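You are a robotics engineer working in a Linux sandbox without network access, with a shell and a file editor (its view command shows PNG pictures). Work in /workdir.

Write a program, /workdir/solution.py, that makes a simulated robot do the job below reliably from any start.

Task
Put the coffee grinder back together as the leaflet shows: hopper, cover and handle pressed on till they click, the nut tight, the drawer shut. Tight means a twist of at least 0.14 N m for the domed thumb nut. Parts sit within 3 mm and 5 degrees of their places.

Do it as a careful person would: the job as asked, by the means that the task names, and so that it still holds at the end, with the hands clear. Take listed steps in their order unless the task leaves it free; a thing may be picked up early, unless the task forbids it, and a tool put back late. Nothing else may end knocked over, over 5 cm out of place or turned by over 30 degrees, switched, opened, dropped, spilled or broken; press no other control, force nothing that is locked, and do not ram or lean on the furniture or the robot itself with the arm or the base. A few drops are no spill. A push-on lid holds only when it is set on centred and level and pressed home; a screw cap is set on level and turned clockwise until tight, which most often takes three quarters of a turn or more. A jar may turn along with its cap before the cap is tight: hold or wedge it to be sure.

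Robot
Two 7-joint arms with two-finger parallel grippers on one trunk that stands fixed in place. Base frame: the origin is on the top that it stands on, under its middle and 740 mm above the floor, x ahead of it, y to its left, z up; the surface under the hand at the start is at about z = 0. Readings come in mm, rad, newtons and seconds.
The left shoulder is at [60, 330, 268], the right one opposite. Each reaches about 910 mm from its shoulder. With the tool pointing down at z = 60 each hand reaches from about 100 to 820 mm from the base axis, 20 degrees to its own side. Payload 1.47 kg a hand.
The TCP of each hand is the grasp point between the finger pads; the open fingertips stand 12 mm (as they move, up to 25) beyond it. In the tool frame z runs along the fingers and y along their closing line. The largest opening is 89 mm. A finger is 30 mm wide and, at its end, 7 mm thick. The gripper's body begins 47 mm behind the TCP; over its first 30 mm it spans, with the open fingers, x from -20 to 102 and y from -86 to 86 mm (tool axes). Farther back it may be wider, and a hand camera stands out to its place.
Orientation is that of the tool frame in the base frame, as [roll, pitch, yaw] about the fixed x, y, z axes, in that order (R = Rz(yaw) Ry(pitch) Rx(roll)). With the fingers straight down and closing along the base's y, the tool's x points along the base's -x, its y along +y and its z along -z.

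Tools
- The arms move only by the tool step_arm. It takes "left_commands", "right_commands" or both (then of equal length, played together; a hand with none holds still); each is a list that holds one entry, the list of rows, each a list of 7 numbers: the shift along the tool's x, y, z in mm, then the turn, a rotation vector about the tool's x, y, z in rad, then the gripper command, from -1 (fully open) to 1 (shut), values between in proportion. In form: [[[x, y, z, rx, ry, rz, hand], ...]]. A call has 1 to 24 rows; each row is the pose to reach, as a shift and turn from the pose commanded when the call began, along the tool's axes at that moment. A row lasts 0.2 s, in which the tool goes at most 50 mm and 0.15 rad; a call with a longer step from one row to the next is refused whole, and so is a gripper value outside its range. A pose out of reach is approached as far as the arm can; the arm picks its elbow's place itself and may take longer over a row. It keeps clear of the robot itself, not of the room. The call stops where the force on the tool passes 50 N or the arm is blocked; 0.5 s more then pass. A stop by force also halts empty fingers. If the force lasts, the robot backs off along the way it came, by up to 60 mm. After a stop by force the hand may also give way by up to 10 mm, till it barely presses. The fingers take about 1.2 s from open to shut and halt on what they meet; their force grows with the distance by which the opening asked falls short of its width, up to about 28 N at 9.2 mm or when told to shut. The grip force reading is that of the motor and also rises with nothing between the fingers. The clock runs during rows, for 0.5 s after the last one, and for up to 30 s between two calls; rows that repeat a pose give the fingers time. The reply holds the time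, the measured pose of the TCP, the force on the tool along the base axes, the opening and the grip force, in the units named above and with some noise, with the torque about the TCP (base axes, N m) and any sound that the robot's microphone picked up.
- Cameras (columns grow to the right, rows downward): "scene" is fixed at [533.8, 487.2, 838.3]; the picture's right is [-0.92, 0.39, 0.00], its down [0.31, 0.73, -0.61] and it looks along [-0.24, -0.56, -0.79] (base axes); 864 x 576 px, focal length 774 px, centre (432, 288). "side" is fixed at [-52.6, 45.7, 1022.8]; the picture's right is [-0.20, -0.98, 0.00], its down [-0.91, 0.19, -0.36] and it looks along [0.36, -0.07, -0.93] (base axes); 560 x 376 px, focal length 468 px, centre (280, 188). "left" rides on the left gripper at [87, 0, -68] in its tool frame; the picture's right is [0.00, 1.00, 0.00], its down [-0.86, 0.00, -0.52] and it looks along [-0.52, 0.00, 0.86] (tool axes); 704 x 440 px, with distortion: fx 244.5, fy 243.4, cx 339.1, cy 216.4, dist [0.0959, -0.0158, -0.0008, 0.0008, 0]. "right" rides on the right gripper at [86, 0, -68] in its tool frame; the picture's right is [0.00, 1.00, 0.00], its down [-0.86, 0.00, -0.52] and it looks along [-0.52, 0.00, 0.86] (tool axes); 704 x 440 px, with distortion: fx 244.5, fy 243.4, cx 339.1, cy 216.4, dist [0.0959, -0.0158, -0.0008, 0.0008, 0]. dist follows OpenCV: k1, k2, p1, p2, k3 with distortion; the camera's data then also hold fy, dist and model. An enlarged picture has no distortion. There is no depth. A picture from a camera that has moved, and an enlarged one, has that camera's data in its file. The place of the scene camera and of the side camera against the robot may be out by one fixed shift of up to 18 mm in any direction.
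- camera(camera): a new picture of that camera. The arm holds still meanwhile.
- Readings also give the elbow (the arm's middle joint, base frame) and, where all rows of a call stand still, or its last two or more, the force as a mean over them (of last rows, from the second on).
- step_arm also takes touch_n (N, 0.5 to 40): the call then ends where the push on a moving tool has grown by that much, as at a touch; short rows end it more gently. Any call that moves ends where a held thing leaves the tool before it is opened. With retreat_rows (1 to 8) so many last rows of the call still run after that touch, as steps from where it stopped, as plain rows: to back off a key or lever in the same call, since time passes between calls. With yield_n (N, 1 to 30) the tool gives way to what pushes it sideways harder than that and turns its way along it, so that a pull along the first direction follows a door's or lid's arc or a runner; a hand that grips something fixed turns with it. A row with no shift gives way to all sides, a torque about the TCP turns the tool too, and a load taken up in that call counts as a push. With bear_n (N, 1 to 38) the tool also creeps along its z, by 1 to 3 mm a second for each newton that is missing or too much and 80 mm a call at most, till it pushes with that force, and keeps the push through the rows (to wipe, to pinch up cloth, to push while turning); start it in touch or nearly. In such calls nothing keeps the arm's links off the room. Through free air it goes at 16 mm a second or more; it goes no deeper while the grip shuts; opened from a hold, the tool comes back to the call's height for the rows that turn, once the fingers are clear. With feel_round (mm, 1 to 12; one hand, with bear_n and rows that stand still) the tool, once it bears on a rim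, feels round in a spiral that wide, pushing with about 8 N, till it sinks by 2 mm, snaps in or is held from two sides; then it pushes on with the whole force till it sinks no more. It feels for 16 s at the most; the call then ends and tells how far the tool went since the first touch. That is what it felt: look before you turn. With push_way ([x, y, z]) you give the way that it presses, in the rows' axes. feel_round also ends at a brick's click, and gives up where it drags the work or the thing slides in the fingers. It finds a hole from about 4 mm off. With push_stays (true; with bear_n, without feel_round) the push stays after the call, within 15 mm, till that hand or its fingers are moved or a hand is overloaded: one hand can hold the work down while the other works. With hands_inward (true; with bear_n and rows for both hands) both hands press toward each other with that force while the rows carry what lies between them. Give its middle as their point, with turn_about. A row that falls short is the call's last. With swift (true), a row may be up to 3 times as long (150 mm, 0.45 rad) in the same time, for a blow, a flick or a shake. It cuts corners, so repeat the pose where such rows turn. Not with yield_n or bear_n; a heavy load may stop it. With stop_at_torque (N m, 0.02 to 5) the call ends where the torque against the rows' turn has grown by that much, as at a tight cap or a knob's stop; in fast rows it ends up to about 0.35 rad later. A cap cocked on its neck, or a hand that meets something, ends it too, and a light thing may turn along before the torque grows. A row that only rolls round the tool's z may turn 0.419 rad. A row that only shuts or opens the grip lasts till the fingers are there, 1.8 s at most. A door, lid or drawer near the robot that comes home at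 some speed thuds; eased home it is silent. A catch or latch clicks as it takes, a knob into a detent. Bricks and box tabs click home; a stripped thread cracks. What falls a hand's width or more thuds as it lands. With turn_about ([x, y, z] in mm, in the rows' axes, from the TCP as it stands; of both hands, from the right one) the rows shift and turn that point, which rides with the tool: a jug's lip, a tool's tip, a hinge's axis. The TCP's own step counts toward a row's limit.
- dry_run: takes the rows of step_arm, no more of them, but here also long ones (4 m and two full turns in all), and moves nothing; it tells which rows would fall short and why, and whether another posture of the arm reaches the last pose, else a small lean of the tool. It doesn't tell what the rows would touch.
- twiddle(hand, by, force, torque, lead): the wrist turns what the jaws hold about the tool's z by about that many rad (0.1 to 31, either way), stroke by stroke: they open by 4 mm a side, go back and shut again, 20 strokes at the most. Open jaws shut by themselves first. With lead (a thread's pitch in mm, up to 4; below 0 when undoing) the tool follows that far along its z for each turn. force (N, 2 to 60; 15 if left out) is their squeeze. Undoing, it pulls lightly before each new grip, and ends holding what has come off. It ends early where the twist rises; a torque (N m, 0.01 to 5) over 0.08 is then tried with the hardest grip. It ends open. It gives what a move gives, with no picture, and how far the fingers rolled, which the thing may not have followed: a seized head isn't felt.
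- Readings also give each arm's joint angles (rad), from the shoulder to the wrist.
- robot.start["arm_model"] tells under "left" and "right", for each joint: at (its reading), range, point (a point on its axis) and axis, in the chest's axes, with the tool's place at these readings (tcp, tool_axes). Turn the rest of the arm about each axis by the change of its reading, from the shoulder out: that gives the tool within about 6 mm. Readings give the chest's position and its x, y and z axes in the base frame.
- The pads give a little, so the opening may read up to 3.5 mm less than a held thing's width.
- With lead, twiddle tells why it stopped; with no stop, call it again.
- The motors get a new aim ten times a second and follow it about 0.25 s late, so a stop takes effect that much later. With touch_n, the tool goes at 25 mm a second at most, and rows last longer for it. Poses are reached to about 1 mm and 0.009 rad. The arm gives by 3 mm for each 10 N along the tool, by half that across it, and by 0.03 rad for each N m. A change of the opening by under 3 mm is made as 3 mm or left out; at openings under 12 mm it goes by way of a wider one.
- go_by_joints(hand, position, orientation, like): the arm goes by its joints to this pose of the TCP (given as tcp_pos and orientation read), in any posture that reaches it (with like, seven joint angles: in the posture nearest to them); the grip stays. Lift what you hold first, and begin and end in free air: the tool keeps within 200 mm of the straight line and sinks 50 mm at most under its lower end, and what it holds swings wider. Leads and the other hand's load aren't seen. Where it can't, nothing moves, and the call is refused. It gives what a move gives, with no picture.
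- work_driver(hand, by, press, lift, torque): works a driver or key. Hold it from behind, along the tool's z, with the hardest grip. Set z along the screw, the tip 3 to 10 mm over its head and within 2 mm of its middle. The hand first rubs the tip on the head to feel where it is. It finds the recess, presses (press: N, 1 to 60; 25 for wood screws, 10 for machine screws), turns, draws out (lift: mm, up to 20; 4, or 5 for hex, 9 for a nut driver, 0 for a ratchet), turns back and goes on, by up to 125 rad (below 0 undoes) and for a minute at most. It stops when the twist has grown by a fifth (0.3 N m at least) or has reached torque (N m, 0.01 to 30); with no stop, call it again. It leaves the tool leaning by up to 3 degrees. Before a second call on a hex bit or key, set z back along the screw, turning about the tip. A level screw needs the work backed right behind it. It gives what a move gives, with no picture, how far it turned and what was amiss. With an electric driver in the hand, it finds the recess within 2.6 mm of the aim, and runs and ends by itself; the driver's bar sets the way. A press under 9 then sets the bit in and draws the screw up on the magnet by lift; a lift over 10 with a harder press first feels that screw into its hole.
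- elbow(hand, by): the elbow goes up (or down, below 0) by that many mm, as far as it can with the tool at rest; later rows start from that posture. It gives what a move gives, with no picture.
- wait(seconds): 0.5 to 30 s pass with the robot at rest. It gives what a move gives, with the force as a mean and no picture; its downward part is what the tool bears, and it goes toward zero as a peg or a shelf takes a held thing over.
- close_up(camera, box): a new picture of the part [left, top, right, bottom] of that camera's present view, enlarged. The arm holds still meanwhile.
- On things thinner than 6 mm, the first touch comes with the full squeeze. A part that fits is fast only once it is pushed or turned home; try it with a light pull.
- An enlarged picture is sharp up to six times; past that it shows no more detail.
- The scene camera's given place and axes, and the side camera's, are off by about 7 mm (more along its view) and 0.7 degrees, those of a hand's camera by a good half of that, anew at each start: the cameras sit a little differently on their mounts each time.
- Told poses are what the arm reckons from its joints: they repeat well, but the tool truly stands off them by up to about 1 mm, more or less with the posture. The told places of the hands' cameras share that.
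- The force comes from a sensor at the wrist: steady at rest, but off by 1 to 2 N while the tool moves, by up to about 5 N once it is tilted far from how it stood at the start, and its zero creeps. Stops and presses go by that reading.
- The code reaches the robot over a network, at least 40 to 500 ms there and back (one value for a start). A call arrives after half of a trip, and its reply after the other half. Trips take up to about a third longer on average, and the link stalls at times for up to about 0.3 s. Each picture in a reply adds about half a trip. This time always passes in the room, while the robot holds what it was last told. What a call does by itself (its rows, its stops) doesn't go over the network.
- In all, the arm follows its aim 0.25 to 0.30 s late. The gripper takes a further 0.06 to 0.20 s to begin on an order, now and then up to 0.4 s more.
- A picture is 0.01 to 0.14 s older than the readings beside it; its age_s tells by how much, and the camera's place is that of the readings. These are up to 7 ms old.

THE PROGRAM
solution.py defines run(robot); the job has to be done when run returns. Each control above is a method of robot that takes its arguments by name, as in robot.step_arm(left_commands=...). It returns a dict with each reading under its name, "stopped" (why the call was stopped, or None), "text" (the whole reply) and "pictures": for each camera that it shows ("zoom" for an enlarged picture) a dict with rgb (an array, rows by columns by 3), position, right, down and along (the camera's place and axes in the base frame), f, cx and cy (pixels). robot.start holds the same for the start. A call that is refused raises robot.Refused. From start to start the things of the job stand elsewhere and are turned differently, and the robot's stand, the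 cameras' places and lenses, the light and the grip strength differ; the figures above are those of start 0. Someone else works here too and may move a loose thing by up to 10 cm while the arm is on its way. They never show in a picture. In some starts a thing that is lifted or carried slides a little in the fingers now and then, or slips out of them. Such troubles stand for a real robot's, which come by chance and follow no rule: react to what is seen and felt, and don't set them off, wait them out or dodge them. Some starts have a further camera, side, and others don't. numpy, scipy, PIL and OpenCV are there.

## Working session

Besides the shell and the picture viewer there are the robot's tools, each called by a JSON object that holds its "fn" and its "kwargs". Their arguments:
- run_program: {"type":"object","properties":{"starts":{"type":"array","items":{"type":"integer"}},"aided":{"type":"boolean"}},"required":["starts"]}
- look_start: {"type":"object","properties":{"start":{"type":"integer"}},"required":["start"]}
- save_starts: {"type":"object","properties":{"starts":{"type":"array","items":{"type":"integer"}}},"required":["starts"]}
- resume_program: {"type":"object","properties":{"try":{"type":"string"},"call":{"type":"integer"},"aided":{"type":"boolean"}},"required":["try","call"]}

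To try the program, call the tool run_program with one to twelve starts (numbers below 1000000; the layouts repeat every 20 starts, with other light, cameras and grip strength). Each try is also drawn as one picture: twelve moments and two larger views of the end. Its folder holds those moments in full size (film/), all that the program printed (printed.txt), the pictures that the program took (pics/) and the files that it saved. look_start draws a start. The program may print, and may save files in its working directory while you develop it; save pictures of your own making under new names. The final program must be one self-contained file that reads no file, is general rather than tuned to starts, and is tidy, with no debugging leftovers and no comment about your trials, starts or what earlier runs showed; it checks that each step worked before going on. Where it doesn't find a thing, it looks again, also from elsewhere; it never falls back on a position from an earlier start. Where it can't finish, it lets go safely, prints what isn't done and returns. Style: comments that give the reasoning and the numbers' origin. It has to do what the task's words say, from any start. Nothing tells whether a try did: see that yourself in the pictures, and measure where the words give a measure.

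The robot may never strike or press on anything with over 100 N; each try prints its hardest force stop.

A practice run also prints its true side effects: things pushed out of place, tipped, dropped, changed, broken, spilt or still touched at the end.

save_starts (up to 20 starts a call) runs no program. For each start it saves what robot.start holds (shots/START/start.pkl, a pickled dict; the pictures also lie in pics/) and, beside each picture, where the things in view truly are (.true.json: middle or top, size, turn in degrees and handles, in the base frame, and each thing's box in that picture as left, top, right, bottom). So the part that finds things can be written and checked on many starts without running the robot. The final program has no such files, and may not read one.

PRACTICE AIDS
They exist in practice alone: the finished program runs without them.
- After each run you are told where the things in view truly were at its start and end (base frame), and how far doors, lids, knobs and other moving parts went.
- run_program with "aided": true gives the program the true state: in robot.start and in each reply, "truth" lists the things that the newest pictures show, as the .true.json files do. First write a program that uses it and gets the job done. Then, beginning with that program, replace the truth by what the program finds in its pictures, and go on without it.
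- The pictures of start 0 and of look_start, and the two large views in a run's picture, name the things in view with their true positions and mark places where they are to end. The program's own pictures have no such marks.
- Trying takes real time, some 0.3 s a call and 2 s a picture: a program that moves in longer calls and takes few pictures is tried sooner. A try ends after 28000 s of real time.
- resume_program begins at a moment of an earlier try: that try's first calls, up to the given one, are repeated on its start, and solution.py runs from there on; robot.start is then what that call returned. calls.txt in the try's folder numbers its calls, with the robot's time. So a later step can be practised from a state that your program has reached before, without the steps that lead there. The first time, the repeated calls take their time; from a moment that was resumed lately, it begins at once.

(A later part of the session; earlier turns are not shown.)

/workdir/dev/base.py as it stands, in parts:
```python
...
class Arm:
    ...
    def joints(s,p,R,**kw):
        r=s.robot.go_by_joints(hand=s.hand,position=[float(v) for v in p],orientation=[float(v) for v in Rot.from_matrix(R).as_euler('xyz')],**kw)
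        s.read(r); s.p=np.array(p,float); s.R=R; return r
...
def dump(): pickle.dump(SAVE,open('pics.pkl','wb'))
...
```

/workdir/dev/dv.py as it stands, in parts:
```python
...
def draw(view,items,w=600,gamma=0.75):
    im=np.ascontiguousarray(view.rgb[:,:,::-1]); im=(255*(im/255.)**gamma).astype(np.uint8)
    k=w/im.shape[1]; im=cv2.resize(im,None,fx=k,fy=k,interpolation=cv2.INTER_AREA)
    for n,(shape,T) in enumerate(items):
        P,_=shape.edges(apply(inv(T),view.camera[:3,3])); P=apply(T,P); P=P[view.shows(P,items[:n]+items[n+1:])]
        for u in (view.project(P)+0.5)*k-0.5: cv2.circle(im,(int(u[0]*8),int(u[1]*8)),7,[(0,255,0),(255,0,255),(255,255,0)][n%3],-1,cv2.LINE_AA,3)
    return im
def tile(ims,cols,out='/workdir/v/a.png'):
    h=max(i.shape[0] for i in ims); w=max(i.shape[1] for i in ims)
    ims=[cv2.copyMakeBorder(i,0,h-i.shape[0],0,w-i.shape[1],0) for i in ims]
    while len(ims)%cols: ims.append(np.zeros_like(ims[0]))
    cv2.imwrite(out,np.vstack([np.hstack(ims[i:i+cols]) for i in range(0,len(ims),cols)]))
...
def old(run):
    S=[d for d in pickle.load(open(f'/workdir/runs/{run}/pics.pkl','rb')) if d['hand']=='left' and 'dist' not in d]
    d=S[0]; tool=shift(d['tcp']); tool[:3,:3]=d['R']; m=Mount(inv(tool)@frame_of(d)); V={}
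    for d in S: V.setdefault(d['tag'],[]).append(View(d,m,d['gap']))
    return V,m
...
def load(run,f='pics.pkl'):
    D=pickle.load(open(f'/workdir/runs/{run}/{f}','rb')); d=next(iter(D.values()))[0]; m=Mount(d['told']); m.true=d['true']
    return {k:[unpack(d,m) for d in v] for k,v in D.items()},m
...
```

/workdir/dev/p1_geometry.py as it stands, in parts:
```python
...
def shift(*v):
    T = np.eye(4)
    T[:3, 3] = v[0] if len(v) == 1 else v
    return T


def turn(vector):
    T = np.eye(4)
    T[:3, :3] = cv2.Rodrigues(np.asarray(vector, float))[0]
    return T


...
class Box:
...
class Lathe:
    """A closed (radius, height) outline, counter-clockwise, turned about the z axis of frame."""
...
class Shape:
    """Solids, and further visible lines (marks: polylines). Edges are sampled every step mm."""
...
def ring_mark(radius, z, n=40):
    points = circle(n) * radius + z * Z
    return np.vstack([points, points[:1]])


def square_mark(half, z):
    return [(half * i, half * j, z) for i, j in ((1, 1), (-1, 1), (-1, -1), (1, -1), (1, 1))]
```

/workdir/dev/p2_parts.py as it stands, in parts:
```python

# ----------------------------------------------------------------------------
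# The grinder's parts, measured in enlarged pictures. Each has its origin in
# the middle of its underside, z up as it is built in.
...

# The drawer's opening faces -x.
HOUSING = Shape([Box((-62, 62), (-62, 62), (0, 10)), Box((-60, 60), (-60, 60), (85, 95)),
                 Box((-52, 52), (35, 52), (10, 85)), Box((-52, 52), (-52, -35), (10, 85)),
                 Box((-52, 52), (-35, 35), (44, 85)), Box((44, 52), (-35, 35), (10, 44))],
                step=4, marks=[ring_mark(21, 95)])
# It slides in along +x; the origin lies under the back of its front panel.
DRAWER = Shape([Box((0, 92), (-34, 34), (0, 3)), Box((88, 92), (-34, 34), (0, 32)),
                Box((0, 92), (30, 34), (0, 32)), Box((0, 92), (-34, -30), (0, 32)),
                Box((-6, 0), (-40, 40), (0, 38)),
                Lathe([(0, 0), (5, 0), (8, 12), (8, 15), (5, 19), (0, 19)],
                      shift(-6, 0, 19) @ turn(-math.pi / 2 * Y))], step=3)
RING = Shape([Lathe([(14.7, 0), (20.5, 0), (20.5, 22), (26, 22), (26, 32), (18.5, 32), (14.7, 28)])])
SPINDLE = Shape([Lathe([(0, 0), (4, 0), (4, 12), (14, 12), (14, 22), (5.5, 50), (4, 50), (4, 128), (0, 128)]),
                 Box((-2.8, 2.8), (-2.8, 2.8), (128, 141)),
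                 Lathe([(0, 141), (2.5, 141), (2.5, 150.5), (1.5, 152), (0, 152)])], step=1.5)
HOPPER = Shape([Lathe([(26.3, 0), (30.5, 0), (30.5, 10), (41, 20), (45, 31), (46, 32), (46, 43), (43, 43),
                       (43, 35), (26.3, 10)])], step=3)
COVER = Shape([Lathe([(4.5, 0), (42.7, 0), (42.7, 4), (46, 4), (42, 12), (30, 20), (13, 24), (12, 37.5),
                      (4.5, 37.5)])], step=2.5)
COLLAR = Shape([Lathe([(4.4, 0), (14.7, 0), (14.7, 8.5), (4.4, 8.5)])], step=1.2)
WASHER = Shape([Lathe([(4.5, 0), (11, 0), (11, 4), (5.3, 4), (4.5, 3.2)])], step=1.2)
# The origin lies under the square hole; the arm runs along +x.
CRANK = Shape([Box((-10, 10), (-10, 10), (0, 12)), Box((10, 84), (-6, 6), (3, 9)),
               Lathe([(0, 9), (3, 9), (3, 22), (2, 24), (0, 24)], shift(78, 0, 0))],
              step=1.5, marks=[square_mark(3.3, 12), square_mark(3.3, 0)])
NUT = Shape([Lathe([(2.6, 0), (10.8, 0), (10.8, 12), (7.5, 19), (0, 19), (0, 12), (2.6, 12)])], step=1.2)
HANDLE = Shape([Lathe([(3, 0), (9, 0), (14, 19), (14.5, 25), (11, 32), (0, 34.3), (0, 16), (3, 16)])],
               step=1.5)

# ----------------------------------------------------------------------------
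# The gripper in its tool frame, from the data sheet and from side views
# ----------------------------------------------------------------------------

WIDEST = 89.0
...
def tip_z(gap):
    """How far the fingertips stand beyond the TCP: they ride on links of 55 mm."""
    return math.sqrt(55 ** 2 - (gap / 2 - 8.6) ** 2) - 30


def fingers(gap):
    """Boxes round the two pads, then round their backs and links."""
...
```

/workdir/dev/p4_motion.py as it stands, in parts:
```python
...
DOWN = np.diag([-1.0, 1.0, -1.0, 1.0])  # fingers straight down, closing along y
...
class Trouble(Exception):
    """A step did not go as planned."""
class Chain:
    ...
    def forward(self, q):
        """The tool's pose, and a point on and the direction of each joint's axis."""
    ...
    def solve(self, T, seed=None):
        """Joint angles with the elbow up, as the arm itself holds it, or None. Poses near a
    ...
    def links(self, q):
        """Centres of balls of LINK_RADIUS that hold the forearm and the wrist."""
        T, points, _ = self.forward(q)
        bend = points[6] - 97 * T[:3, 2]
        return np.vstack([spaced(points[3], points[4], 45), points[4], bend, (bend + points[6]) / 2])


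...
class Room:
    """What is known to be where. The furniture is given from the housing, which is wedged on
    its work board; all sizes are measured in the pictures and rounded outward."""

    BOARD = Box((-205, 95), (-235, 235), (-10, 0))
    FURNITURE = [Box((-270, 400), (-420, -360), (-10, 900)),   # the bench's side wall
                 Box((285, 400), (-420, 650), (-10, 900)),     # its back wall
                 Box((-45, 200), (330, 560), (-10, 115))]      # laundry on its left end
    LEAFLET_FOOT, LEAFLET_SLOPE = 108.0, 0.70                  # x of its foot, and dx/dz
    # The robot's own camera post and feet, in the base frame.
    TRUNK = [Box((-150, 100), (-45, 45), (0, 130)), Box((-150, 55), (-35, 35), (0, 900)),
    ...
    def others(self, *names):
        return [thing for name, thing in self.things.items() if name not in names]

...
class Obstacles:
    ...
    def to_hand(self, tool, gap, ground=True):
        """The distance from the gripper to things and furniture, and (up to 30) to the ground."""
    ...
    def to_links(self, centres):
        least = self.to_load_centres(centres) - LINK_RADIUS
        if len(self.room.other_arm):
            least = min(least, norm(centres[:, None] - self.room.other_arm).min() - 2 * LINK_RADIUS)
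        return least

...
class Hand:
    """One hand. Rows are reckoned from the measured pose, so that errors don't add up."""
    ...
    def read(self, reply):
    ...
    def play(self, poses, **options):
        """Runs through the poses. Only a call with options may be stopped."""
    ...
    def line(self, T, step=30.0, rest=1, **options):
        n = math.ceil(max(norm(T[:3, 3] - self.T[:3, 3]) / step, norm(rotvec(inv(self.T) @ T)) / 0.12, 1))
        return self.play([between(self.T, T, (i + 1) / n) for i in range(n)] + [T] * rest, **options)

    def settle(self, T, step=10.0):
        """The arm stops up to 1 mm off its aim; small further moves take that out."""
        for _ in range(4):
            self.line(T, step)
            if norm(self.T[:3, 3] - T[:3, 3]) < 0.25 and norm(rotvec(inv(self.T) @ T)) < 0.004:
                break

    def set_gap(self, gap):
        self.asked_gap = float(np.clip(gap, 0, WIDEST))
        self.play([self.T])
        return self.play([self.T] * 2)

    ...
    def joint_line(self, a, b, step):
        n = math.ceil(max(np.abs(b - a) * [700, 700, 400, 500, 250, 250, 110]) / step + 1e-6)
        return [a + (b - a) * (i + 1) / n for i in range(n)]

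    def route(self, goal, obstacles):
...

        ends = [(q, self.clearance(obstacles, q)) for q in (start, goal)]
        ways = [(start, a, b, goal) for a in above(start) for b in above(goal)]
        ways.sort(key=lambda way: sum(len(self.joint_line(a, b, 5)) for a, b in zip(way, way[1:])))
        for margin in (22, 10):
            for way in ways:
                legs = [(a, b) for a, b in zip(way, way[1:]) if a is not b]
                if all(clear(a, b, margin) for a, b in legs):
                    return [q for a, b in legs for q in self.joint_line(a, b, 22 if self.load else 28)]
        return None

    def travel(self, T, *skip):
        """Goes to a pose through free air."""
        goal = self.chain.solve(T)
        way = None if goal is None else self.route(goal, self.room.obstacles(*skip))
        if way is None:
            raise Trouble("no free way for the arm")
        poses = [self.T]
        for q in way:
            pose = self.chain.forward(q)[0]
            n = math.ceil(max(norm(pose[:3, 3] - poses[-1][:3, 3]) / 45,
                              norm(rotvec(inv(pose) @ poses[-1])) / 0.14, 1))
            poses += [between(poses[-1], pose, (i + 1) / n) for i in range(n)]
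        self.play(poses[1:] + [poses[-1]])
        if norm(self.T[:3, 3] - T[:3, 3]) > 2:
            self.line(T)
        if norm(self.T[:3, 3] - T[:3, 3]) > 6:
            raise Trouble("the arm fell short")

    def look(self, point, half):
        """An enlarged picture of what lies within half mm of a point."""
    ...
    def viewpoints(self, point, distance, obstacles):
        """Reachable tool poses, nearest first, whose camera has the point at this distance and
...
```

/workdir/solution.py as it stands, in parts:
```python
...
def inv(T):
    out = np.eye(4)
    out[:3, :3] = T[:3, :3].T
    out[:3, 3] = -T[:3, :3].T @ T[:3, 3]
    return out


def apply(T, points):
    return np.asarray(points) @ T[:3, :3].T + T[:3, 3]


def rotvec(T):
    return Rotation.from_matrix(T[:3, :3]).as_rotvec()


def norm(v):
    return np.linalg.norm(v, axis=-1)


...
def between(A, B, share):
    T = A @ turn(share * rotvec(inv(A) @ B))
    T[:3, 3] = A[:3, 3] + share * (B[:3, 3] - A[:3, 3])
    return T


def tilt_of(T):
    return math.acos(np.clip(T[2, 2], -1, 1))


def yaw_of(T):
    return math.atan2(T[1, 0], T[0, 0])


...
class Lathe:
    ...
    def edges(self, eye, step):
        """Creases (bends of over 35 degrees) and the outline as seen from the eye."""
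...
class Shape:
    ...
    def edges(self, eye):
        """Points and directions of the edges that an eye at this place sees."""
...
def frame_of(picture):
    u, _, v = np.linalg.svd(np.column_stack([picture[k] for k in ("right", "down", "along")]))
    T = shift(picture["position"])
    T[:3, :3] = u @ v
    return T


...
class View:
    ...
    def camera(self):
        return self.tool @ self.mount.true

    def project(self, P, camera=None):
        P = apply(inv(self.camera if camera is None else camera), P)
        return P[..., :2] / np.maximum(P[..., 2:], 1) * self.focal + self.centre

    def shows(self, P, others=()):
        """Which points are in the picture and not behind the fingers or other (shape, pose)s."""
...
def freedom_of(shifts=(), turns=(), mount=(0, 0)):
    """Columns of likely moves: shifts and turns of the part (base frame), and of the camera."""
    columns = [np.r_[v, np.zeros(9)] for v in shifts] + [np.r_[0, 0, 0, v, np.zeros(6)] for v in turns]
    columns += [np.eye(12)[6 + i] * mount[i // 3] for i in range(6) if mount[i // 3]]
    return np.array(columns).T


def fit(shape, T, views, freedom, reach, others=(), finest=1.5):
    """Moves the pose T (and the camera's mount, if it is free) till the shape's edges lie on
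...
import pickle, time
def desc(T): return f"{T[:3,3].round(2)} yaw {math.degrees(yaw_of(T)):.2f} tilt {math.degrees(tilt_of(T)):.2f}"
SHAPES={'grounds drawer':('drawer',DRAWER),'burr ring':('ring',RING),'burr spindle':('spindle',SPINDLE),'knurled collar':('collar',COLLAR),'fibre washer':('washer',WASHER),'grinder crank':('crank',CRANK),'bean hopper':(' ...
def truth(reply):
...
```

View /workdir/v/a.png

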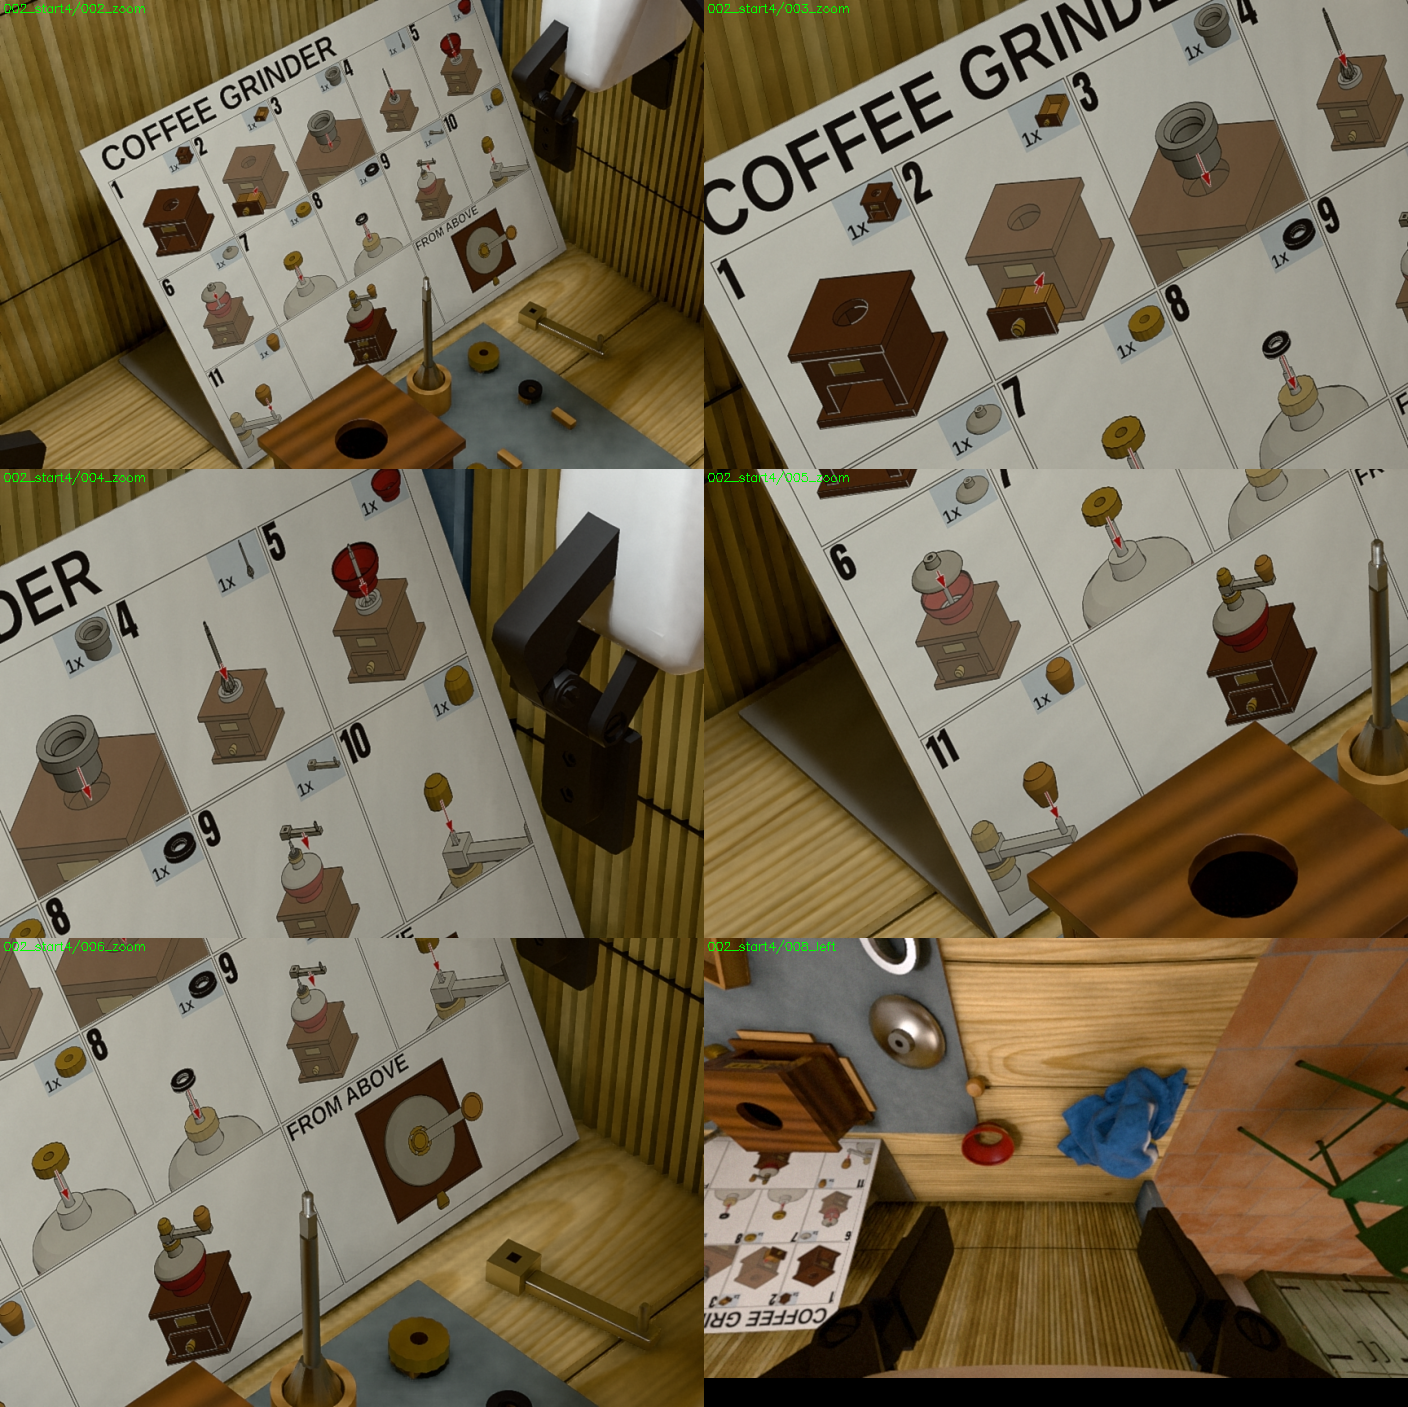

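```bash
cd /workdir; python3 - <<'E'
s=open('dev/p2_parts.py').read()
a=s.index("# The drawer's opening faces -x."); b=s.index("# ----------------------------------------------------------------------------\n# The gripper")
new='''# The drawer's opening faces -x.
HOUSING = Shape([Box((-62, 62), (-62, 62), (0, 8)), Box((-59, 59), (-59, 59), (85.3, 95)),
                 Box((-52, 52), (36.3, 52), (8, 85.3)), Box((-52, 52), (-52, -36.3), (8, 85.3)),
                 Box((-52, 52), (-36.3, 36.3), (45.1, 85.3)), Box((44, 52), (-36.3, 36.3), (8, 45.1))],
                step=4, marks=[ring_mark(21.2, 95)])
# It slides in along +x; the origin lies under the back of its front panel.
DRAWER = Shape([Box((0, 93), (-34.5, 34.5), (0, 3.7)), Box((89.3, 93), (-34.5, 34.5), (0, 35)),
                Box((0, 93), (30.8, 34.5), (0, 35)), Box((0, 93), (-34.5, -30.8), (0, 35)),
                Box((-6, 0), (-39.8, 39.8), (0, 38)),
                Lathe([(0, 0), (5, 0), (7.9, 11), (7.9, 14), (5, 17.7), (0, 17.7)],
                      shift(-6, 0, 18.5) @ turn(-math.pi / 2 * Y))], step=3)
RING = Shape([Lathe([(14.7, 0), (19.4, 0), (20.5, 2), (20.5, 22), (26.1, 22), (26.1, 32), (18.6, 32),
                     (14.7, 27.6)])])
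SPINDLE = Shape([Lathe([(0, 0), (4, 0), (4, 12), (14, 12), (14, 22), (6, 50), (3.95, 50), (3.95, 128.8),
                        (0, 128.8)]),
                 Box((-2.75, 2.75), (-2.75, 2.75), (128.8, 141)),
                 Lathe([(0, 141), (2.45, 141), (2.45, 151), (1.6, 152.3), (0, 152.3)])], step=1.5)
HOPPER = Shape([Lathe([(28, 0), (30.7, 0), (30.7, 9.5), (39.9, 20.5), (45.4, 33.2), (46.1, 34), (46.1, 43.1),
                       (43, 43.1), (43, 35), (37.2, 21.7), (28, 10.6)])], step=3)
COVER = Shape([Lathe([(4.5, 0), (42.3, 0), (42.3, 5.3), (46.3, 5.3), (41.8, 12), (29.8, 19.5), (13.3, 23.9),
                      (12.1, 37), (4.5, 37)])], step=2.5)
COLLAR = Shape([Lathe([(4.5, 0), (14.85, 0), (14.85, 8.2), (4.5, 8.2)])], step=1.2)
WASHER = Shape([Lathe([(4.8, 0), (11.05, 0), (11.05, 4), (4.8, 4)])], step=1.2)
# The origin lies under the square hole; the arm runs along +x to the handle's pin.
CRANK_PIN = 76.3
CRANK = Shape([Box((-10.1, 10.1), (-10.1, 10.1), (0, 14.2)), Box((10.1, 84.3), (-6, 6), (0, 7)),
               Lathe([(0, 7), (2.9, 7), (2.9, 22.5), (1.9, 24), (0, 24)], shift(CRANK_PIN, 0, 0))],
              step=1.5, marks=[square_mark(3.13, 14.2), square_mark(3.13, 0)])
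NUT = Shape([Lathe([(2.6, 0), (10.8, 0), (10.8, 11.9), (7.9, 18.1), (0, 19), (0, 12), (2.6, 12)])], step=1.2)
HANDLE = Shape([Lathe([(3, 0), (9, 0), (14, 19), (14.5, 25), (11, 32), (0, 34.3), (0, 17), (3, 17)])],
               step=1.5)

'''
open('dev/p2_parts.py','w').write(s[:a]+new+s[b:])
E
cat dev/t7.py; cat > dev/t8.py <<'E'
exec(open('/workdir/dev/dv.py').read())
V,m=load('007_start13'); m.true=pickle.load(open('dev/m13.pkl','rb')) if True else None
print(type(m.true), {k:len(v) for k,v in V.items()})
E
python3 dev/t8.py; cat runs/007_start13/printed.txt | tail -50 | cut -c1-200 | tail -25
```

```text
exec(open('dev/dv.py').read())
import inspect
V,m=load('007_start13'); m.true=pickle.load(open('dev/m13.pkl','rb'))
V2,m2=old('006_start12'); x=np.array([-3.18,3.38,5.89,0.66,-1.05,-0.24]); m2.true=m2.told@shift(x[:3])@turn(x[3:]/200)
ims=[]
def cr(h=10,H=14,w=6,z0=1,z1=8,L=84,px=78,pr=3,ph=24,sq=3.2):
    return Shape([Box((-h,h),(-h,h),(0,H)),Box((h,L),(-w,w),(z0,z1)),Lathe([(0,z1),(pr,z1),(pr,ph-2),(pr-1,ph),(0,ph)],shift(px,0,0))],step=1.5,marks=[square_mark(sq,H)])
par={k:v.default for k,v in inspect.signature(cr).parameters.items()}
par,T=dims(cr,par,shift(324,-223.3,18)@turn(Z*math.radians(-90)),V['crank'],freedom_of([X,Y],[0.01*Z]),rounds=4)
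for v in V['crank'][:2]: ims.append(draw(v,[(cr(**par),T)],900,0.6))
T,s=fit(cr(**par),shift(325,-284,10)@turn(Z*math.radians(-30))@shift(-37,0,0),V2['grinder crank'],freedom_of([X,Y],[0.02*Z]),6); print(desc(T),s)
ims.append(draw(V2['grinder crank'][0],[(cr(**par),T)],900))
ims.append(draw(V['hopper'][2],[(HOPPER,shift(413.3,117.9,10))],900,0.6))
tile(ims,2)
<class 'numpy.ndarray'> {'housing': 6, 'drawer': 1, 'crank': 4, 'nut': 1, 'washer': 3, 'collar': 1, 'spindle': 3, 'hopper': 3, 'cover': 3, 'handle': 3, 'ring': 3}
crank [ 1.648  0.866 -0.723  1.326  0.585  1.159  1.393] [ 1.07  0.74  0.15  1.34 -0.12  1.07  1.76] [-0.6 -0.3  0.1] 0.1 5.4
crank [ 1.457  0.492 -0.257  1.913 -0.524  0.426 -1.967] [ 1.09  0.49  0.15  1.89 -0.84  0.52 -1.77] [0.4 0.4 0.2] 0.0 9.9
nut [ 1.543  0.827 -0.695  1.41   0.843  1.063  1.667] [0.95 0.71 0.15 1.45 0.15 0.87 2.02] [-0.7  0.2  0.1] 0.4 11.9
washer [ 1.553  0.963 -0.606  1.127  0.524  1.203  0.976] [ 1.12  0.87  0.15  1.16 -0.13  1.12  1.27] [ 0.7  0.1 -0.2] 0.1 5.1
washer [ 1.573  0.848 -0.668  1.45   1.094  0.745  2.007] [0.98 0.72 0.15 1.52 0.29 0.48 2.41] [-0.6 -0.6 -0.2] 0.0 5.1
washer [ 1.454  0.862 -0.297  1.33  -0.34   0.845 -1.658] [ 1.15  0.85  0.15  1.3  -0.74  0.96 -1.47] [-0.4 -0.2  0.5] 0.1 12.0
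collar [ 1.646  1.014 -0.71   1.218  0.422  0.991  1.021] [ 1.12  0.89  0.15  1.21 -0.42  0.99  1.43] [-0.   0.6 -0.5] 0.1 6.6
spindle [ 1.595  0.967 -0.848  0.92   0.419  1.463  1.503] [ 1.13  0.83  0.15  0.93 -0.36  1.45  1.82] [ 0.  -0.4  0.6] 0.1 2.9
spindle [ 1.143  0.918 -0.618  0.892  0.716  1.543  1.175] [0.79 0.84 0.15 0.92 0.14 1.42 1.39] [-0.  -0.   0.1] 0.0 3.5
spindle [ 1.491  0.894 -0.476  0.997 -0.138  1.375 -1.419] [ 1.17  0.86  0.15  0.97 -0.6   1.47 -1.23] [-0.3  0.3 -0.5] 0.0 8.1
hopper [ 1.353  0.552 -0.794  1.834  0.15   1.368 -0.567] [ 0.54  0.41  0.15  1.84 -0.23  1.38 -0.26] [ 0.2  0.1 -0.1] 0.1 5.7
hopper [ 1.864  1.044 -1.297  1.792  0.595  1.374  1.943] [ 0.74  0.48  0.15  1.81 -0.39  1.29  2.65] [ 0.4 -0.3  1. ] 0.0 8.9
hopper [ 1.18   0.618 -0.934  1.808  0.588  1.52   0.01 ] [0.27 0.41 0.15 1.85 0.14 1.35 0.36] [ 1.  -0.   0.2] 0.0 10.0
cover [ 1.805  0.499 -0.688  1.85   0.335  1.426 -0.086] [1.07 0.41 0.15 1.85 0.03 1.38 0.17] [-0.8  1.2 -1.2] 0.1 8.5
cover [ 1.347  0.407 -0.323  1.911  0.368  1.321 -2.822] [ 0.92  0.39  0.15  1.93  0.21  1.27 -2.7 ] [ 0.6 -0.4 -0. ] 0.0 8.2
cover [ 1.606  0.03  -0.471  2.358  0.304  0.892  0.925] [0.98 0.03 0.15 2.36 0.29 0.88 0.93] [-1.1 -0.4  0.4] 0.0 9.2
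handle [ 1.621 -0.223 -0.489  2.728 -0.33   1.105 -0.178] [ 1.   -0.2   0.15  2.73 -0.2   1.08 -0.3 ] [-0.2  0.7 -1.4] 0.2 5.9
handle [ 1.306 -0.155 -0.148  2.697 -0.159  0.836  2.85 ] [ 1.02 -0.16  0.15  2.7  -0.1   0.83  2.81] [ 0.8 -0.1  0. ] 0.0 7.3
handle [ 1.363 -0.206 -0.576  2.7    0.035  1.091  0.283] [ 0.65 -0.17  0.15  2.69  0.17  1.11  0.15] [-0.3 -0.2  0.3] 0.0 5.6
ring [ 1.545 -0.372 -0.508  2.838 -0.703  1.054 -0.518] [ 0.91 -0.34  0.15  2.86 -0.48  0.94 -0.7 ] [-0.7 -0.5 -0.1] 0.2 5.3
ring [ 1.033 -0.339  0.068  2.852 -0.264  0.785  2.349] [ 0.96 -0.34  0.15  2.85 -0.23  0.78  2.32] [0.1 0.8 0.1] 0.0 8.2
ring [ 1.211 -0.084 -0.436  2.58  -0.178  1.133 -0.143] [ 0.63 -0.08  0.15  2.58 -0.13  1.13 -0.19] [ 0.7 -0.5 -0. ] 0.0 6.5
#!/bin/bash
cd /workdir; cat "$@" > solution.py
```

```bash
cd /workdir; cat > dev/t8.py <<'E'
exec(open('/workdir/dev/dv.py').read())
V,m=load('007_start13'); m.true=pickle.load(open('dev/m13.pkl','rb'))
H=shift(370,-105,10)
BATTENS=Shape([Box((s*63.5,s*73.5),(-37,37),(0,7)) for s in(1,-1)]+[Box((-37,37),(s*63.5,s*73.5),(0,7)) for s in(1,-1)],step=4)
HOLDER=Shape([Lathe([(14.7,0),(19.5,0),(19.5,31),(14.7,31)],shift(55,-125,0))])
ims=[draw(v,[(HOUSING,H),(BATTENS,H)],520) for v in V['housing']]
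ims+=[draw(v,[(HOLDER,H),(SPINDLE,H@shift(55,-125,0))],520) for v in V['spindle']]
ims+=[draw(v,[],520) for v in V['washer'][:2]+V['collar']]
tile(ims,3)
E
python3 dev/t8.py
```

```text
(no output)
```

View /workdir/v/a.png

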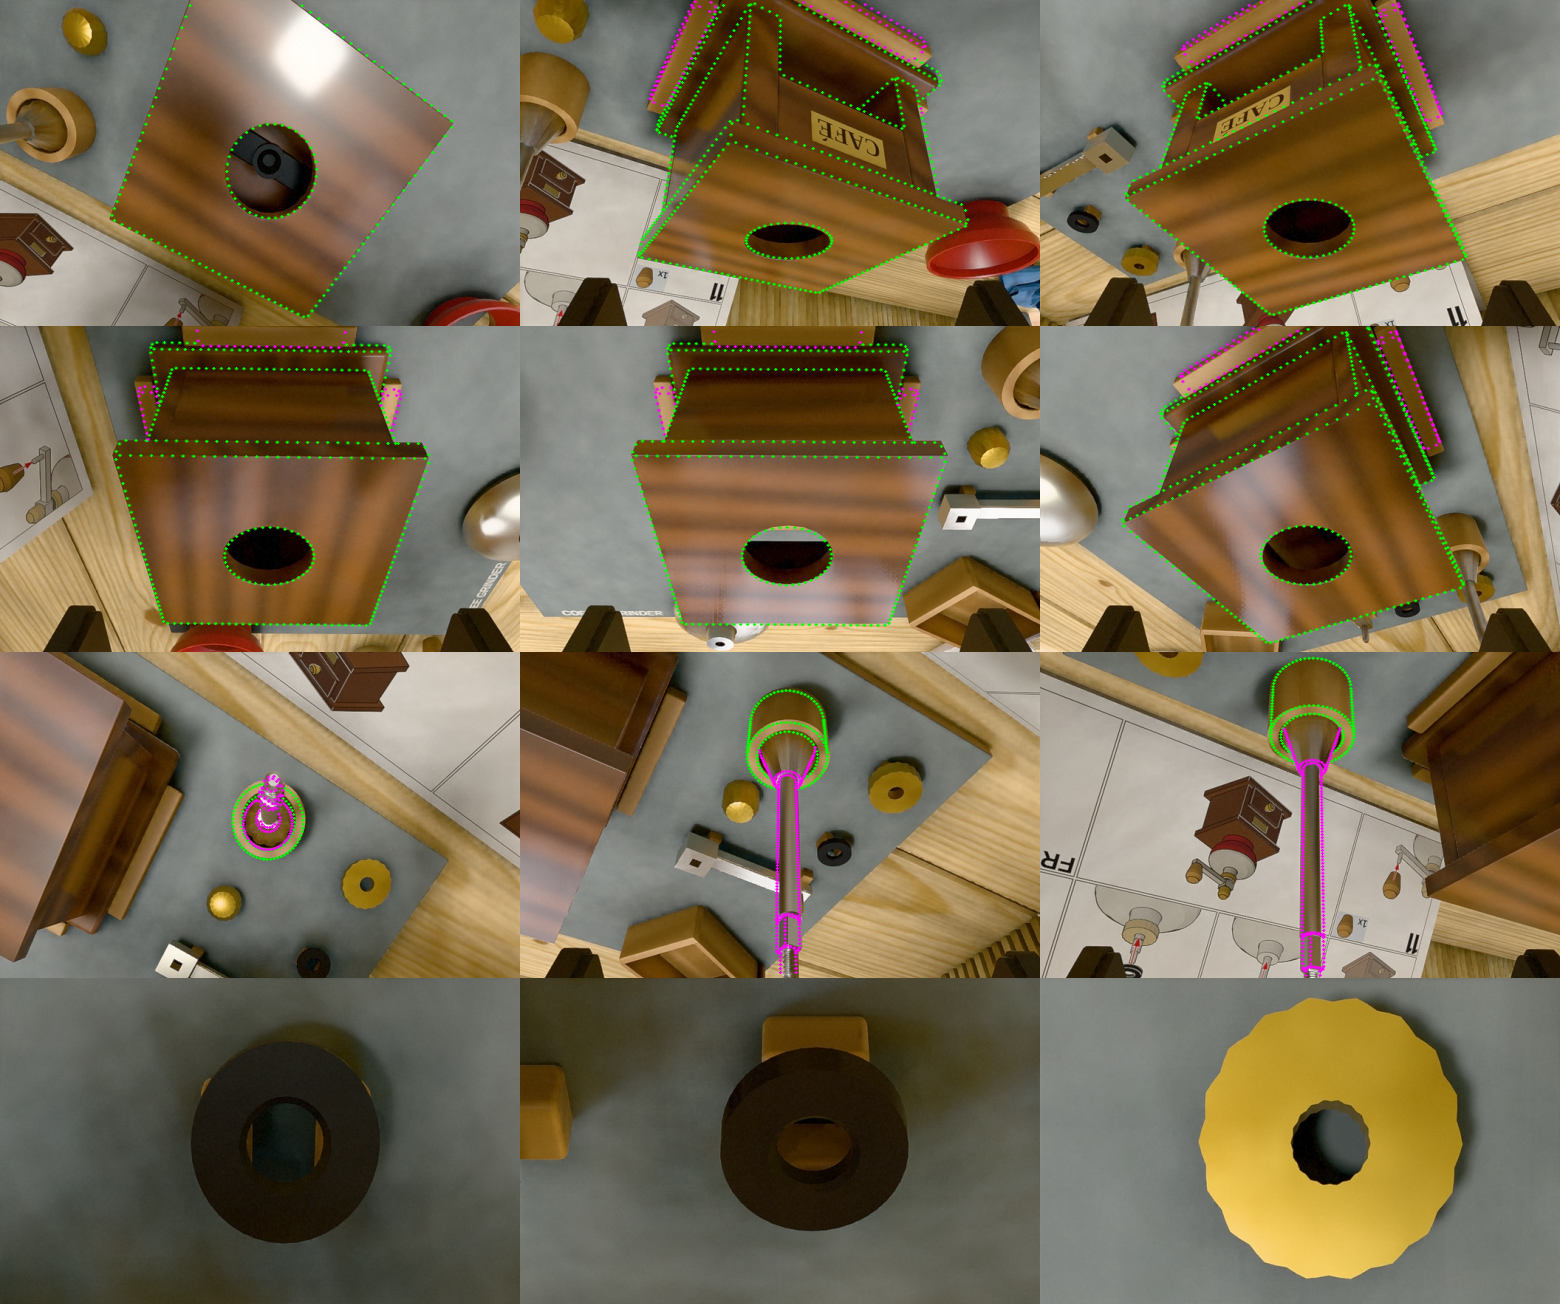

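```bash
cd /workdir; python3 - <<'E'
s=open('dev/p2_parts.py').read()
s=s.replace('''
# ----------------------------------------------------------------------------
# The gripper''','''
# What is fixed to the work board, from the housing's place: the battens round the housing, the
# spindle's holder, and the rests for the crank, the washer and the collar.
FIXTURES = Shape([Box((63.5 * s, 74 * s), (-45, 45), (0, 7)) for s in (1, -1)]
                 + [Box((-45, 45), (63.5 * s, 74 * s), (0, 7)) for s in (1, -1)]
                 + [Lathe([(14.7, 0), (19.5, 0), (19.5, 31), (14.7, 31)], shift(55, -125, 0))]
                 + [Box((-57, -37), (y - 3.5, y + 3.5), (0, 8)) for y in (-128, -194)]
                 + [Box((-12, 2), (-203, -187), (0, 8)), Box((46, 64), (-204, -186), (0, 6))], step=3)

# ----------------------------------------------------------------------------
# The gripper''')
open('dev/p2_parts.py','w').write(s)
s=open('dev/p4_motion.py').read()
s=s.replace('''                    return [q for a, b in legs for q in self.joint_line(a, b, 22 if self.load else 28)]''','''                    return [q for a, b in legs for q in self.joint_line(a, b, 450)]''')
a=s.index("        poses = [self.T]\n        for q in way:"); b=s.index("        if norm(self.T[:3, 3] - T[:3, 3]) > 2:")
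s=s[:a]+'''        for q in way:
            self.swing_to(q)
'''+s[b:]
s=s.replace('''    def travel(self, T, *skip):''','''    def swing_to(self, q):
        """One leg by the joints. Where the robot refuses that, rows follow the same way."""
        T = self.chain.forward(q)[0]
        angles = Rotation.from_matrix(T[:3, :3]).as_euler("xyz")
        try:
            reply = self.read(self.robot.go_by_joints(
                hand=self.side, position=T[:3, 3].tolist(), orientation=angles.tolist(), like=q.tolist()))
            if reply["stopped"]:
                raise Trouble(reply["stopped"])
        except self.robot.Refused as e:
            print("refused", e)
            poses = [self.T]
            for via in self.joint_line(self.q, q, 25):
                pose = self.chain.forward(via)[0]
                n = math.ceil(max(norm(pose[:3, 3] - poses[-1][:3, 3]) / 45,
                                  norm(rotvec(inv(pose) @ poses[-1])) / 0.14, 1))
                poses += [between(poses[-1], pose, (i + 1) / n) for i in range(n)]
            self.play(poses[1:] + [poses[-1]])

    def travel(self, T, *skip):''')
open('dev/p4_motion.py','w').write(s)
E
cat > dev/p5_job.py <<'E'

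# ============================================================================
# Grips
# ============================================================================

class Grip:
    """The tool's pose in a part's frame once it is shut on it. The pads close along a line through
    point and their lowest corner ends depth below it; the tool leans about that line."""

    def __init__(self, point, closing, width, depth, lean, cost=0.0):
        T = np.eye(4)
        T[:3, :3] = np.column_stack([np.cross(closing, -Z), closing, -Z])
        T = T @ turn(lean * Y)
        sin, cos = abs(math.sin(lean)), math.cos(lean)
        inward = min(15, 0.45 * depth / max(sin, 1e-6))
        on_pad = (-np.sign(T[2, 0]) * (15 - inward), 0, tip_z(width) - (depth - inward * sin) / cos)
        self.pose = shift(point) @ T @ shift(-np.array(on_pad))
        self.width, self.lean, self.cost = width, lean, cost + 4 * abs(lean)


LEANS = (0, 0.2, -0.2, 0.4, -0.4, 0.6, -0.6)


def across(height, width, depth, leans=LEANS):
    return [Grip(height * Z, way, width, depth, lean) for way in circle(24) for lean in leans]


def by_sides(point, width, depth, cost=0.0):
    return [Grip(point, s * Y, width, depth, lean, cost) for s in (1, -1) for lean in LEANS]


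class Part:
    def __init__(self, shape, grips, round=True):
        self.shape, self.grips, self.round = shape, grips, round


PARTS = {
    "drawer": Part(DRAWER, by_sides((20, 0, 35), 69, 26), round=False),
    "ring": Part(RING, across(32, 52.2, 8.5)),
    "spindle": Part(SPINDLE, [Grip(128 * Z, way, 7.9, 24, lean) for way in (X, Y, -X, -Y) for lean in LEANS],
                    round=False),
    "hopper": Part(HOPPER, [Grip(44.5 * way + 43.1 * Z, s * way, 3.1, 10, lean)
                            for way in circle(24) for s in (1, -1) for lean in (0.5, -0.5)]),
    "cover": Part(COVER, across(37, 25, 11)),
    "collar": Part(COLLAR, across(8.2, 29.7, 7.2)),
    "washer": Part(WASHER, across(4, 22.1, 3.3)),
    "crank": Part(CRANK, by_sides((0, 0, 14.2), 20.2, 12), round=False),
    "nut": Part(NUT, across(11.9, 21.6, 10)),
    "handle": Part(HANDLE, across(25, 29, 12)),
}


class Job:
    def __init__(self, robot):
        self.robot, self.room = robot, Room()
        self.hand = Hand(robot, "left", self.room)
        self.things = self.room.things

    def park_right(self):
        right = Hand(self.robot, "right", self.room)
        if right.T[1, 3] > -480:
            right.line(shift(280, -280, 620) @ DOWN, 40)
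        self.room.other_arm = np.vstack([right.chain.links(right.q), apply(right.T, [-40 * Z, -120 * Z])])

    def views_of(self, point, half, distance, count, apart=0.8):
        views, ways = [], []
        for T, back in self.hand.viewpoints(point, distance, self.room.obstacles()):
            if all(back @ way < apart for way in ways):
                self.hand.travel(T)
                views.append(self.hand.look(point, half))
                ways.append(back)
                if len(views) == count:
                    break
        return views

    def calibrate(self):
        shape, T = self.things["housing"]
        views = self.views_of(apply(T, shape.middle), 90, 230, 6)
        for reach in (14, 8, 4, 3, 1.5, 1.5, 1.5):
            k = reach / 14
            T, support = fit(shape, T, views, freedom_of(3 * k * np.eye(3), [0.02 * k * Z], (4 * k + 0.5, 0.01 * k + 0.003)), reach)
        self.things["housing"] = shape, T
        print("housing", desc(T), support, inv(self.hand.mount.told) @ self.hand.mount.true)
        return views

    def plan_grip(self, name, usable=lambda grip: True):
        part, (shape, T) = PARTS[name], self.things[name]
        obstacles = self.room.obstacles(name)
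        found = []
        for grip in part.grips:
            tool = T @ grip.pose
            q = self.hand.chain.solve(tool)
            if q is not None and self.hand.chain.solve(shift(45 * Z) @ tool) is not None:
                found.append((grip.cost + 0.15 * abs(q[6]) + abs(q[4]), grip, tool, q))
        best = None
        for cost, grip, tool, q in sorted(found, key=lambda f: f[0]):
            if best and best[0] < cost:
                break
            gap = min(grip.width + 16, WIDEST)
            room = min(obstacles.to_hand(tool, gap, ground=False), obstacles.to_links(self.hand.chain.links(q)))
            if room > 1.5 and usable(grip):
                cost += 3 / room
                if not best or cost < best[0]:
                    best = cost, grip, gap
        if not best:
            raise Trouble("no way to grip the " + name)
        return best[1:]

    def pick(self, name, usable=lambda grip: True):
        hand, shape = self.hand, PARTS[name].shape
        grip, gap = self.plan_grip(name, usable)
        T = self.things[name][1]
        hand.travel(shift(45 * Z) @ T @ grip.pose)
        hand.set_gap(gap)
        view = hand.look(apply(T, shape.middle), shape.radius + 8)
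        T, support = fit(shape, T, [view], freedom_of([2 * X, 2 * Y], [] if PARTS[name].round else [0.03 * Z]), 6,
                         self.room.others(name))
        print(name, "seen", desc(T), round(support, 2), "lean", grip.lean)
        SHOW(view, [(shape, T)])
        tool = T @ grip.pose
        hand.line(shift(12 * Z) @ tool, rest=0)
        hand.settle(tool)
        hand.set_gap(0)
        print("gap", hand.gap, hand.force)
        hand.load = shape, inv(hand.T) @ T
        del self.things[name]
        hand.line(shift(50 * Z) @ hand.T, 12)
        print("lifted", hand.gap, hand.force)
        self.look_in_hand(name)

    def look_in_hand(self, name):
        hand = self.hand
        shape, held = hand.load
        T = hand.T @ held
        view = hand.look(apply(T, shape.middle), shape.radius + 3)
        x, y, z = hand.T[:3, :3].T
        T, support = fit(shape, T, [view], freedom_of([x, 0.5 * y, z], [0.04 * y, 0.01 * x, 0.01 * z]), 4)
        d = inv(held) @ inv(hand.T) @ T
        print(name, "in hand", (d[:3, :3] @ shape.middle + d[:3, 3] - shape.middle).round(2), np.degrees(rotvec(d)).round(2), round(support, 2))
        SHOW(view, [(shape, T)])
        hand.load = shape, inv(hand.T) @ T

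    def tool_for(self, goal, held, yaws, rise, skip=()):
        """The best tool pose that has the held part at the goal, turned by one of the yaws."""
        hand, obstacles, best = self.hand, self.room.obstacles(*skip), None
        for yaw in yaws:
            tool = goal @ turn(yaw * Z) @ inv(held)
            q = hand.chain.solve(tool)
            if q is None or hand.chain.solve(shift(rise * Z) @ tool) is None:
                continue
            room = min(obstacles.to_hand(tool, hand.gap), obstacles.to_links(hand.chain.links(q)))
            cost = 0.15 * abs(q[6]) + abs(q[4]) + 3 / max(room, 1e-3)
            if room > 0.5 and (not best or cost < best[0]):
                best = cost, goal @ turn(yaw * Z)
        return best and best[1]
E
cat > dev/dtail.py <<'E'


# ---- dev only
import pickle, time, os
np.set_printoptions(suppress=True,precision=3,linewidth=200)
def desc(T): return f"{T[:3,3].round(2)} yaw {math.degrees(yaw_of(T)):.2f} tilt {math.degrees(tilt_of(T)):.2f}"
SHAPES={'grounds drawer':('drawer',DRAWER),'burr ring':('ring',RING),'burr spindle':('spindle',SPINDLE),'knurled collar':('collar',COLLAR),'fibre washer':('washer',WASHER),'grinder crank':('crank',CRANK),'bean hopper':('hopper',HOPPER),'hopper cover':('cover',COVER),'domed thumb nut':('nut',NUT),'crank handle':('handle',HANDLE),'grinder housing':('housing',HOUSING)}
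BYNAME={n:s for n,s in SHAPES.values()}; BYNAME['fixtures']=FIXTURES
def truth(reply):
    out={}
    for t in reply.get('truth',[]):
        if t['name'] in SHAPES:
            n,s=SHAPES[t['name']]; yaw=t['yaw']+(90 if n in('drawer','housing') else 0)
            out[n]=(s,shift(t['centre'])@turn(Z*math.radians(yaw))@shift(-s.middle))
    return out
def packed(v): return dict(rgb=v.rgb,focal=v.focal,centre=v.centre,tool=v.tool,gap=2*(v.fingers[0].lo[1]+2),told=v.mount.told,true=v.mount.true)
def draw(view,items,w=704,gamma=0.75):
    im=np.ascontiguousarray(view.rgb[:,:,::-1]); im=(255*(im/255.)**gamma).astype(np.uint8)
    k=w/im.shape[1]; im=cv2.resize(im,None,fx=k,fy=k,interpolation=cv2.INTER_AREA)
    for n,(shape,T) in enumerate(items):
        P,_=shape.edges(apply(inv(T),view.camera[:3,3])); P=apply(T,P); P=P[view.shows(P,items[:n]+items[n+1:])]
        for u in (view.project(P)+0.5)*k-0.5: cv2.circle(im,(int(u[0]*8),int(u[1]*8)),9,[(0,255,0),(255,0,255),(255,255,0)][n%3],-1,cv2.LINE_AA,3)
    return im
NCALL=[0]; NSHOW=[0]
def SHOW(view,items=()):
    NSHOW[0]+=1
    cv2.imwrite(f'show_{NCALL[0]:04d}_{NSHOW[0]:03d}.jpg',draw(view,list(items)))
    pickle.dump(dict(packed(view),items=[(next((n for n,x in BYNAME.items() if x is s),None),T) for s,T in items]),open(f'show_{NCALL[0]:04d}_{NSHOW[0]:03d}.pkl','wb'))
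class Proxy:
    def __init__(s,robot,start): s._r=robot; s.start=start; s.Refused=robot.Refused
    def __getattr__(s,k):
        f=getattr(s._r,k)
        def g(**kw):
            NCALL[0]+=1
            return f(**kw)
        return g
def save(job,tag):
    h=job.hand; nm=lambda s: next(n for n,x in BYNAME.items() if x is s)
    job.hand.read(job.robot.wait(seconds=0.5))
    extra={k:v for k,v in job.__dict__.items() if k not in('robot','room','hand','things')}
    pickle.dump(dict(start=job.robot.start,call=NCALL[0],things={n:(nm(s),T) for n,(s,T) in job.things.items()},bench=job.room.bench,other=job.room.other_arm,told=h.mount.told,true=h.mount.true,asked=h.asked_gap,load=h.load and (nm(h.load[0]),h.load[1]),extra=extra),open(f'ck_{tag}.pkl','wb'))
    print('CHECKPOINT',tag,'call',NCALL[0],'time',h.reply['time'])
def restore(robot,path):
    d=pickle.load(open('/workdir/runs/'+path,'rb')); NCALL[0]=d['call']
    job=Job(Proxy(robot,d['start'])); h=job.hand; h.read(robot.start)
    job.things.update({n:(BYNAME[s],T) for n,(s,T) in d['things'].items()}); job.room.bench=d['bench']; job.room.other_arm=d['other']
    h.mount.told=d['told']; h.mount.true=d['true']; h.asked_gap=d['asked']; h.load=d['load'] and (BYNAME[d['load'][0]],d['load'][1])
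    job.__dict__.update(d['extra'])
    return job
def tell(job,*names):
    r=job.robot.camera(camera='scene')
    for t in r.get('truth',[]):
        if t['name'] in SHAPES and SHAPES[t['name']][0] in names: print('  TRUTH',{k:v for k,v in t.items() if k not in('box','size')})
def scene_zoom(job,point,half,cam='scene'):
    p=job.robot.start['pictures'][cam]; c=apply(inv(frame_of(p)),point); u=c[:2]/c[2]*p['f']+(p['cx'],p['cy']); h=half*p['f']/c[2]
    r=job.robot.close_up(camera=cam,box=[int(max(u[0]-1.5*h,0)),int(max(u[1]-h,0)),int(u[0]+1.5*h),int(u[1]+h)])
    NSHOW[0]+=1; cv2.imwrite(f'show_{NCALL[0]:04d}_{NSHOW[0]:03d}.jpg',r['pictures']['zoom']['rgb'][:,:,::-1])
def st(job,tag=''):
    h=job.hand; r=h.reply; print(' ',tag,'t',r['time'],h.T[:3,3],'F',h.force,'M',h.torque,'gap',h.gap,'stopped',r['stopped'],{k:r[k] for k in r if 'sound' in k})
E
cat > dev/e5.py <<'E'
def run(robot):
    job=Job(Proxy(robot,robot.start)); hand=job.hand
    job.things.update(truth(robot.start)); job.room.bench=shift(job.things['housing'][1][:3,3].round())
    job.things['fixtures']=FIXTURES,job.room.bench
    job.things.setdefault('nut',(NUT,shift(370,-230,10)))
    job.park_right()
    views=job.calibrate(); st(job,'cal')
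    H=job.things['housing'][1]
    SHOW(views[-1],[(HOUSING,H)])
    save(job,'cal')
    job.pick('drawer',lambda g: job.hand.chain.solve(H@shift(-140,0,10)@g.pose) is not None and (H@g.pose)[0,0]<0)
    st(job)
    save(job,'drawerheld')
    goal=H@shift(-52,0,9)
    tool=lambda x: goal@shift(x,0,0)@inv(hand.load[1])
    hand.travel(shift(0,0,25)@tool(-112))
    job.look_in_hand('drawer')
    hand.settle(tool(-105)); st(job,'front')
    SHOW(hand.look(apply(H,(-55,0,25)),70),[(HOUSING,H),(DRAWER,hand.T@hand.load[1])])
    obs=job.room.obstacles()
    x=-100
    while obs.to_hand(tool(x+2),hand.gap+14,ground=False)>4: x+=2
    print('in to',x)
    hand.line(tool(x),8,touch_n=8); st(job,'in'); print(hand.reply['text'])
    D=hand.T@hand.load[1]; hand.set_gap(85); hand.load=None; job.things['drawer']=DRAWER,D
    hand.line(shift(-15,0,50)@hand.T); tell(job,'drawer','housing')
    save(job,'drawerhalf')
E
dev/mk.sh dev/p[1-5]_*.py dev/dtail.py dev/e5.py; python3 -c "exec(open('solution.py').read())"
```

```text
(no output)
```

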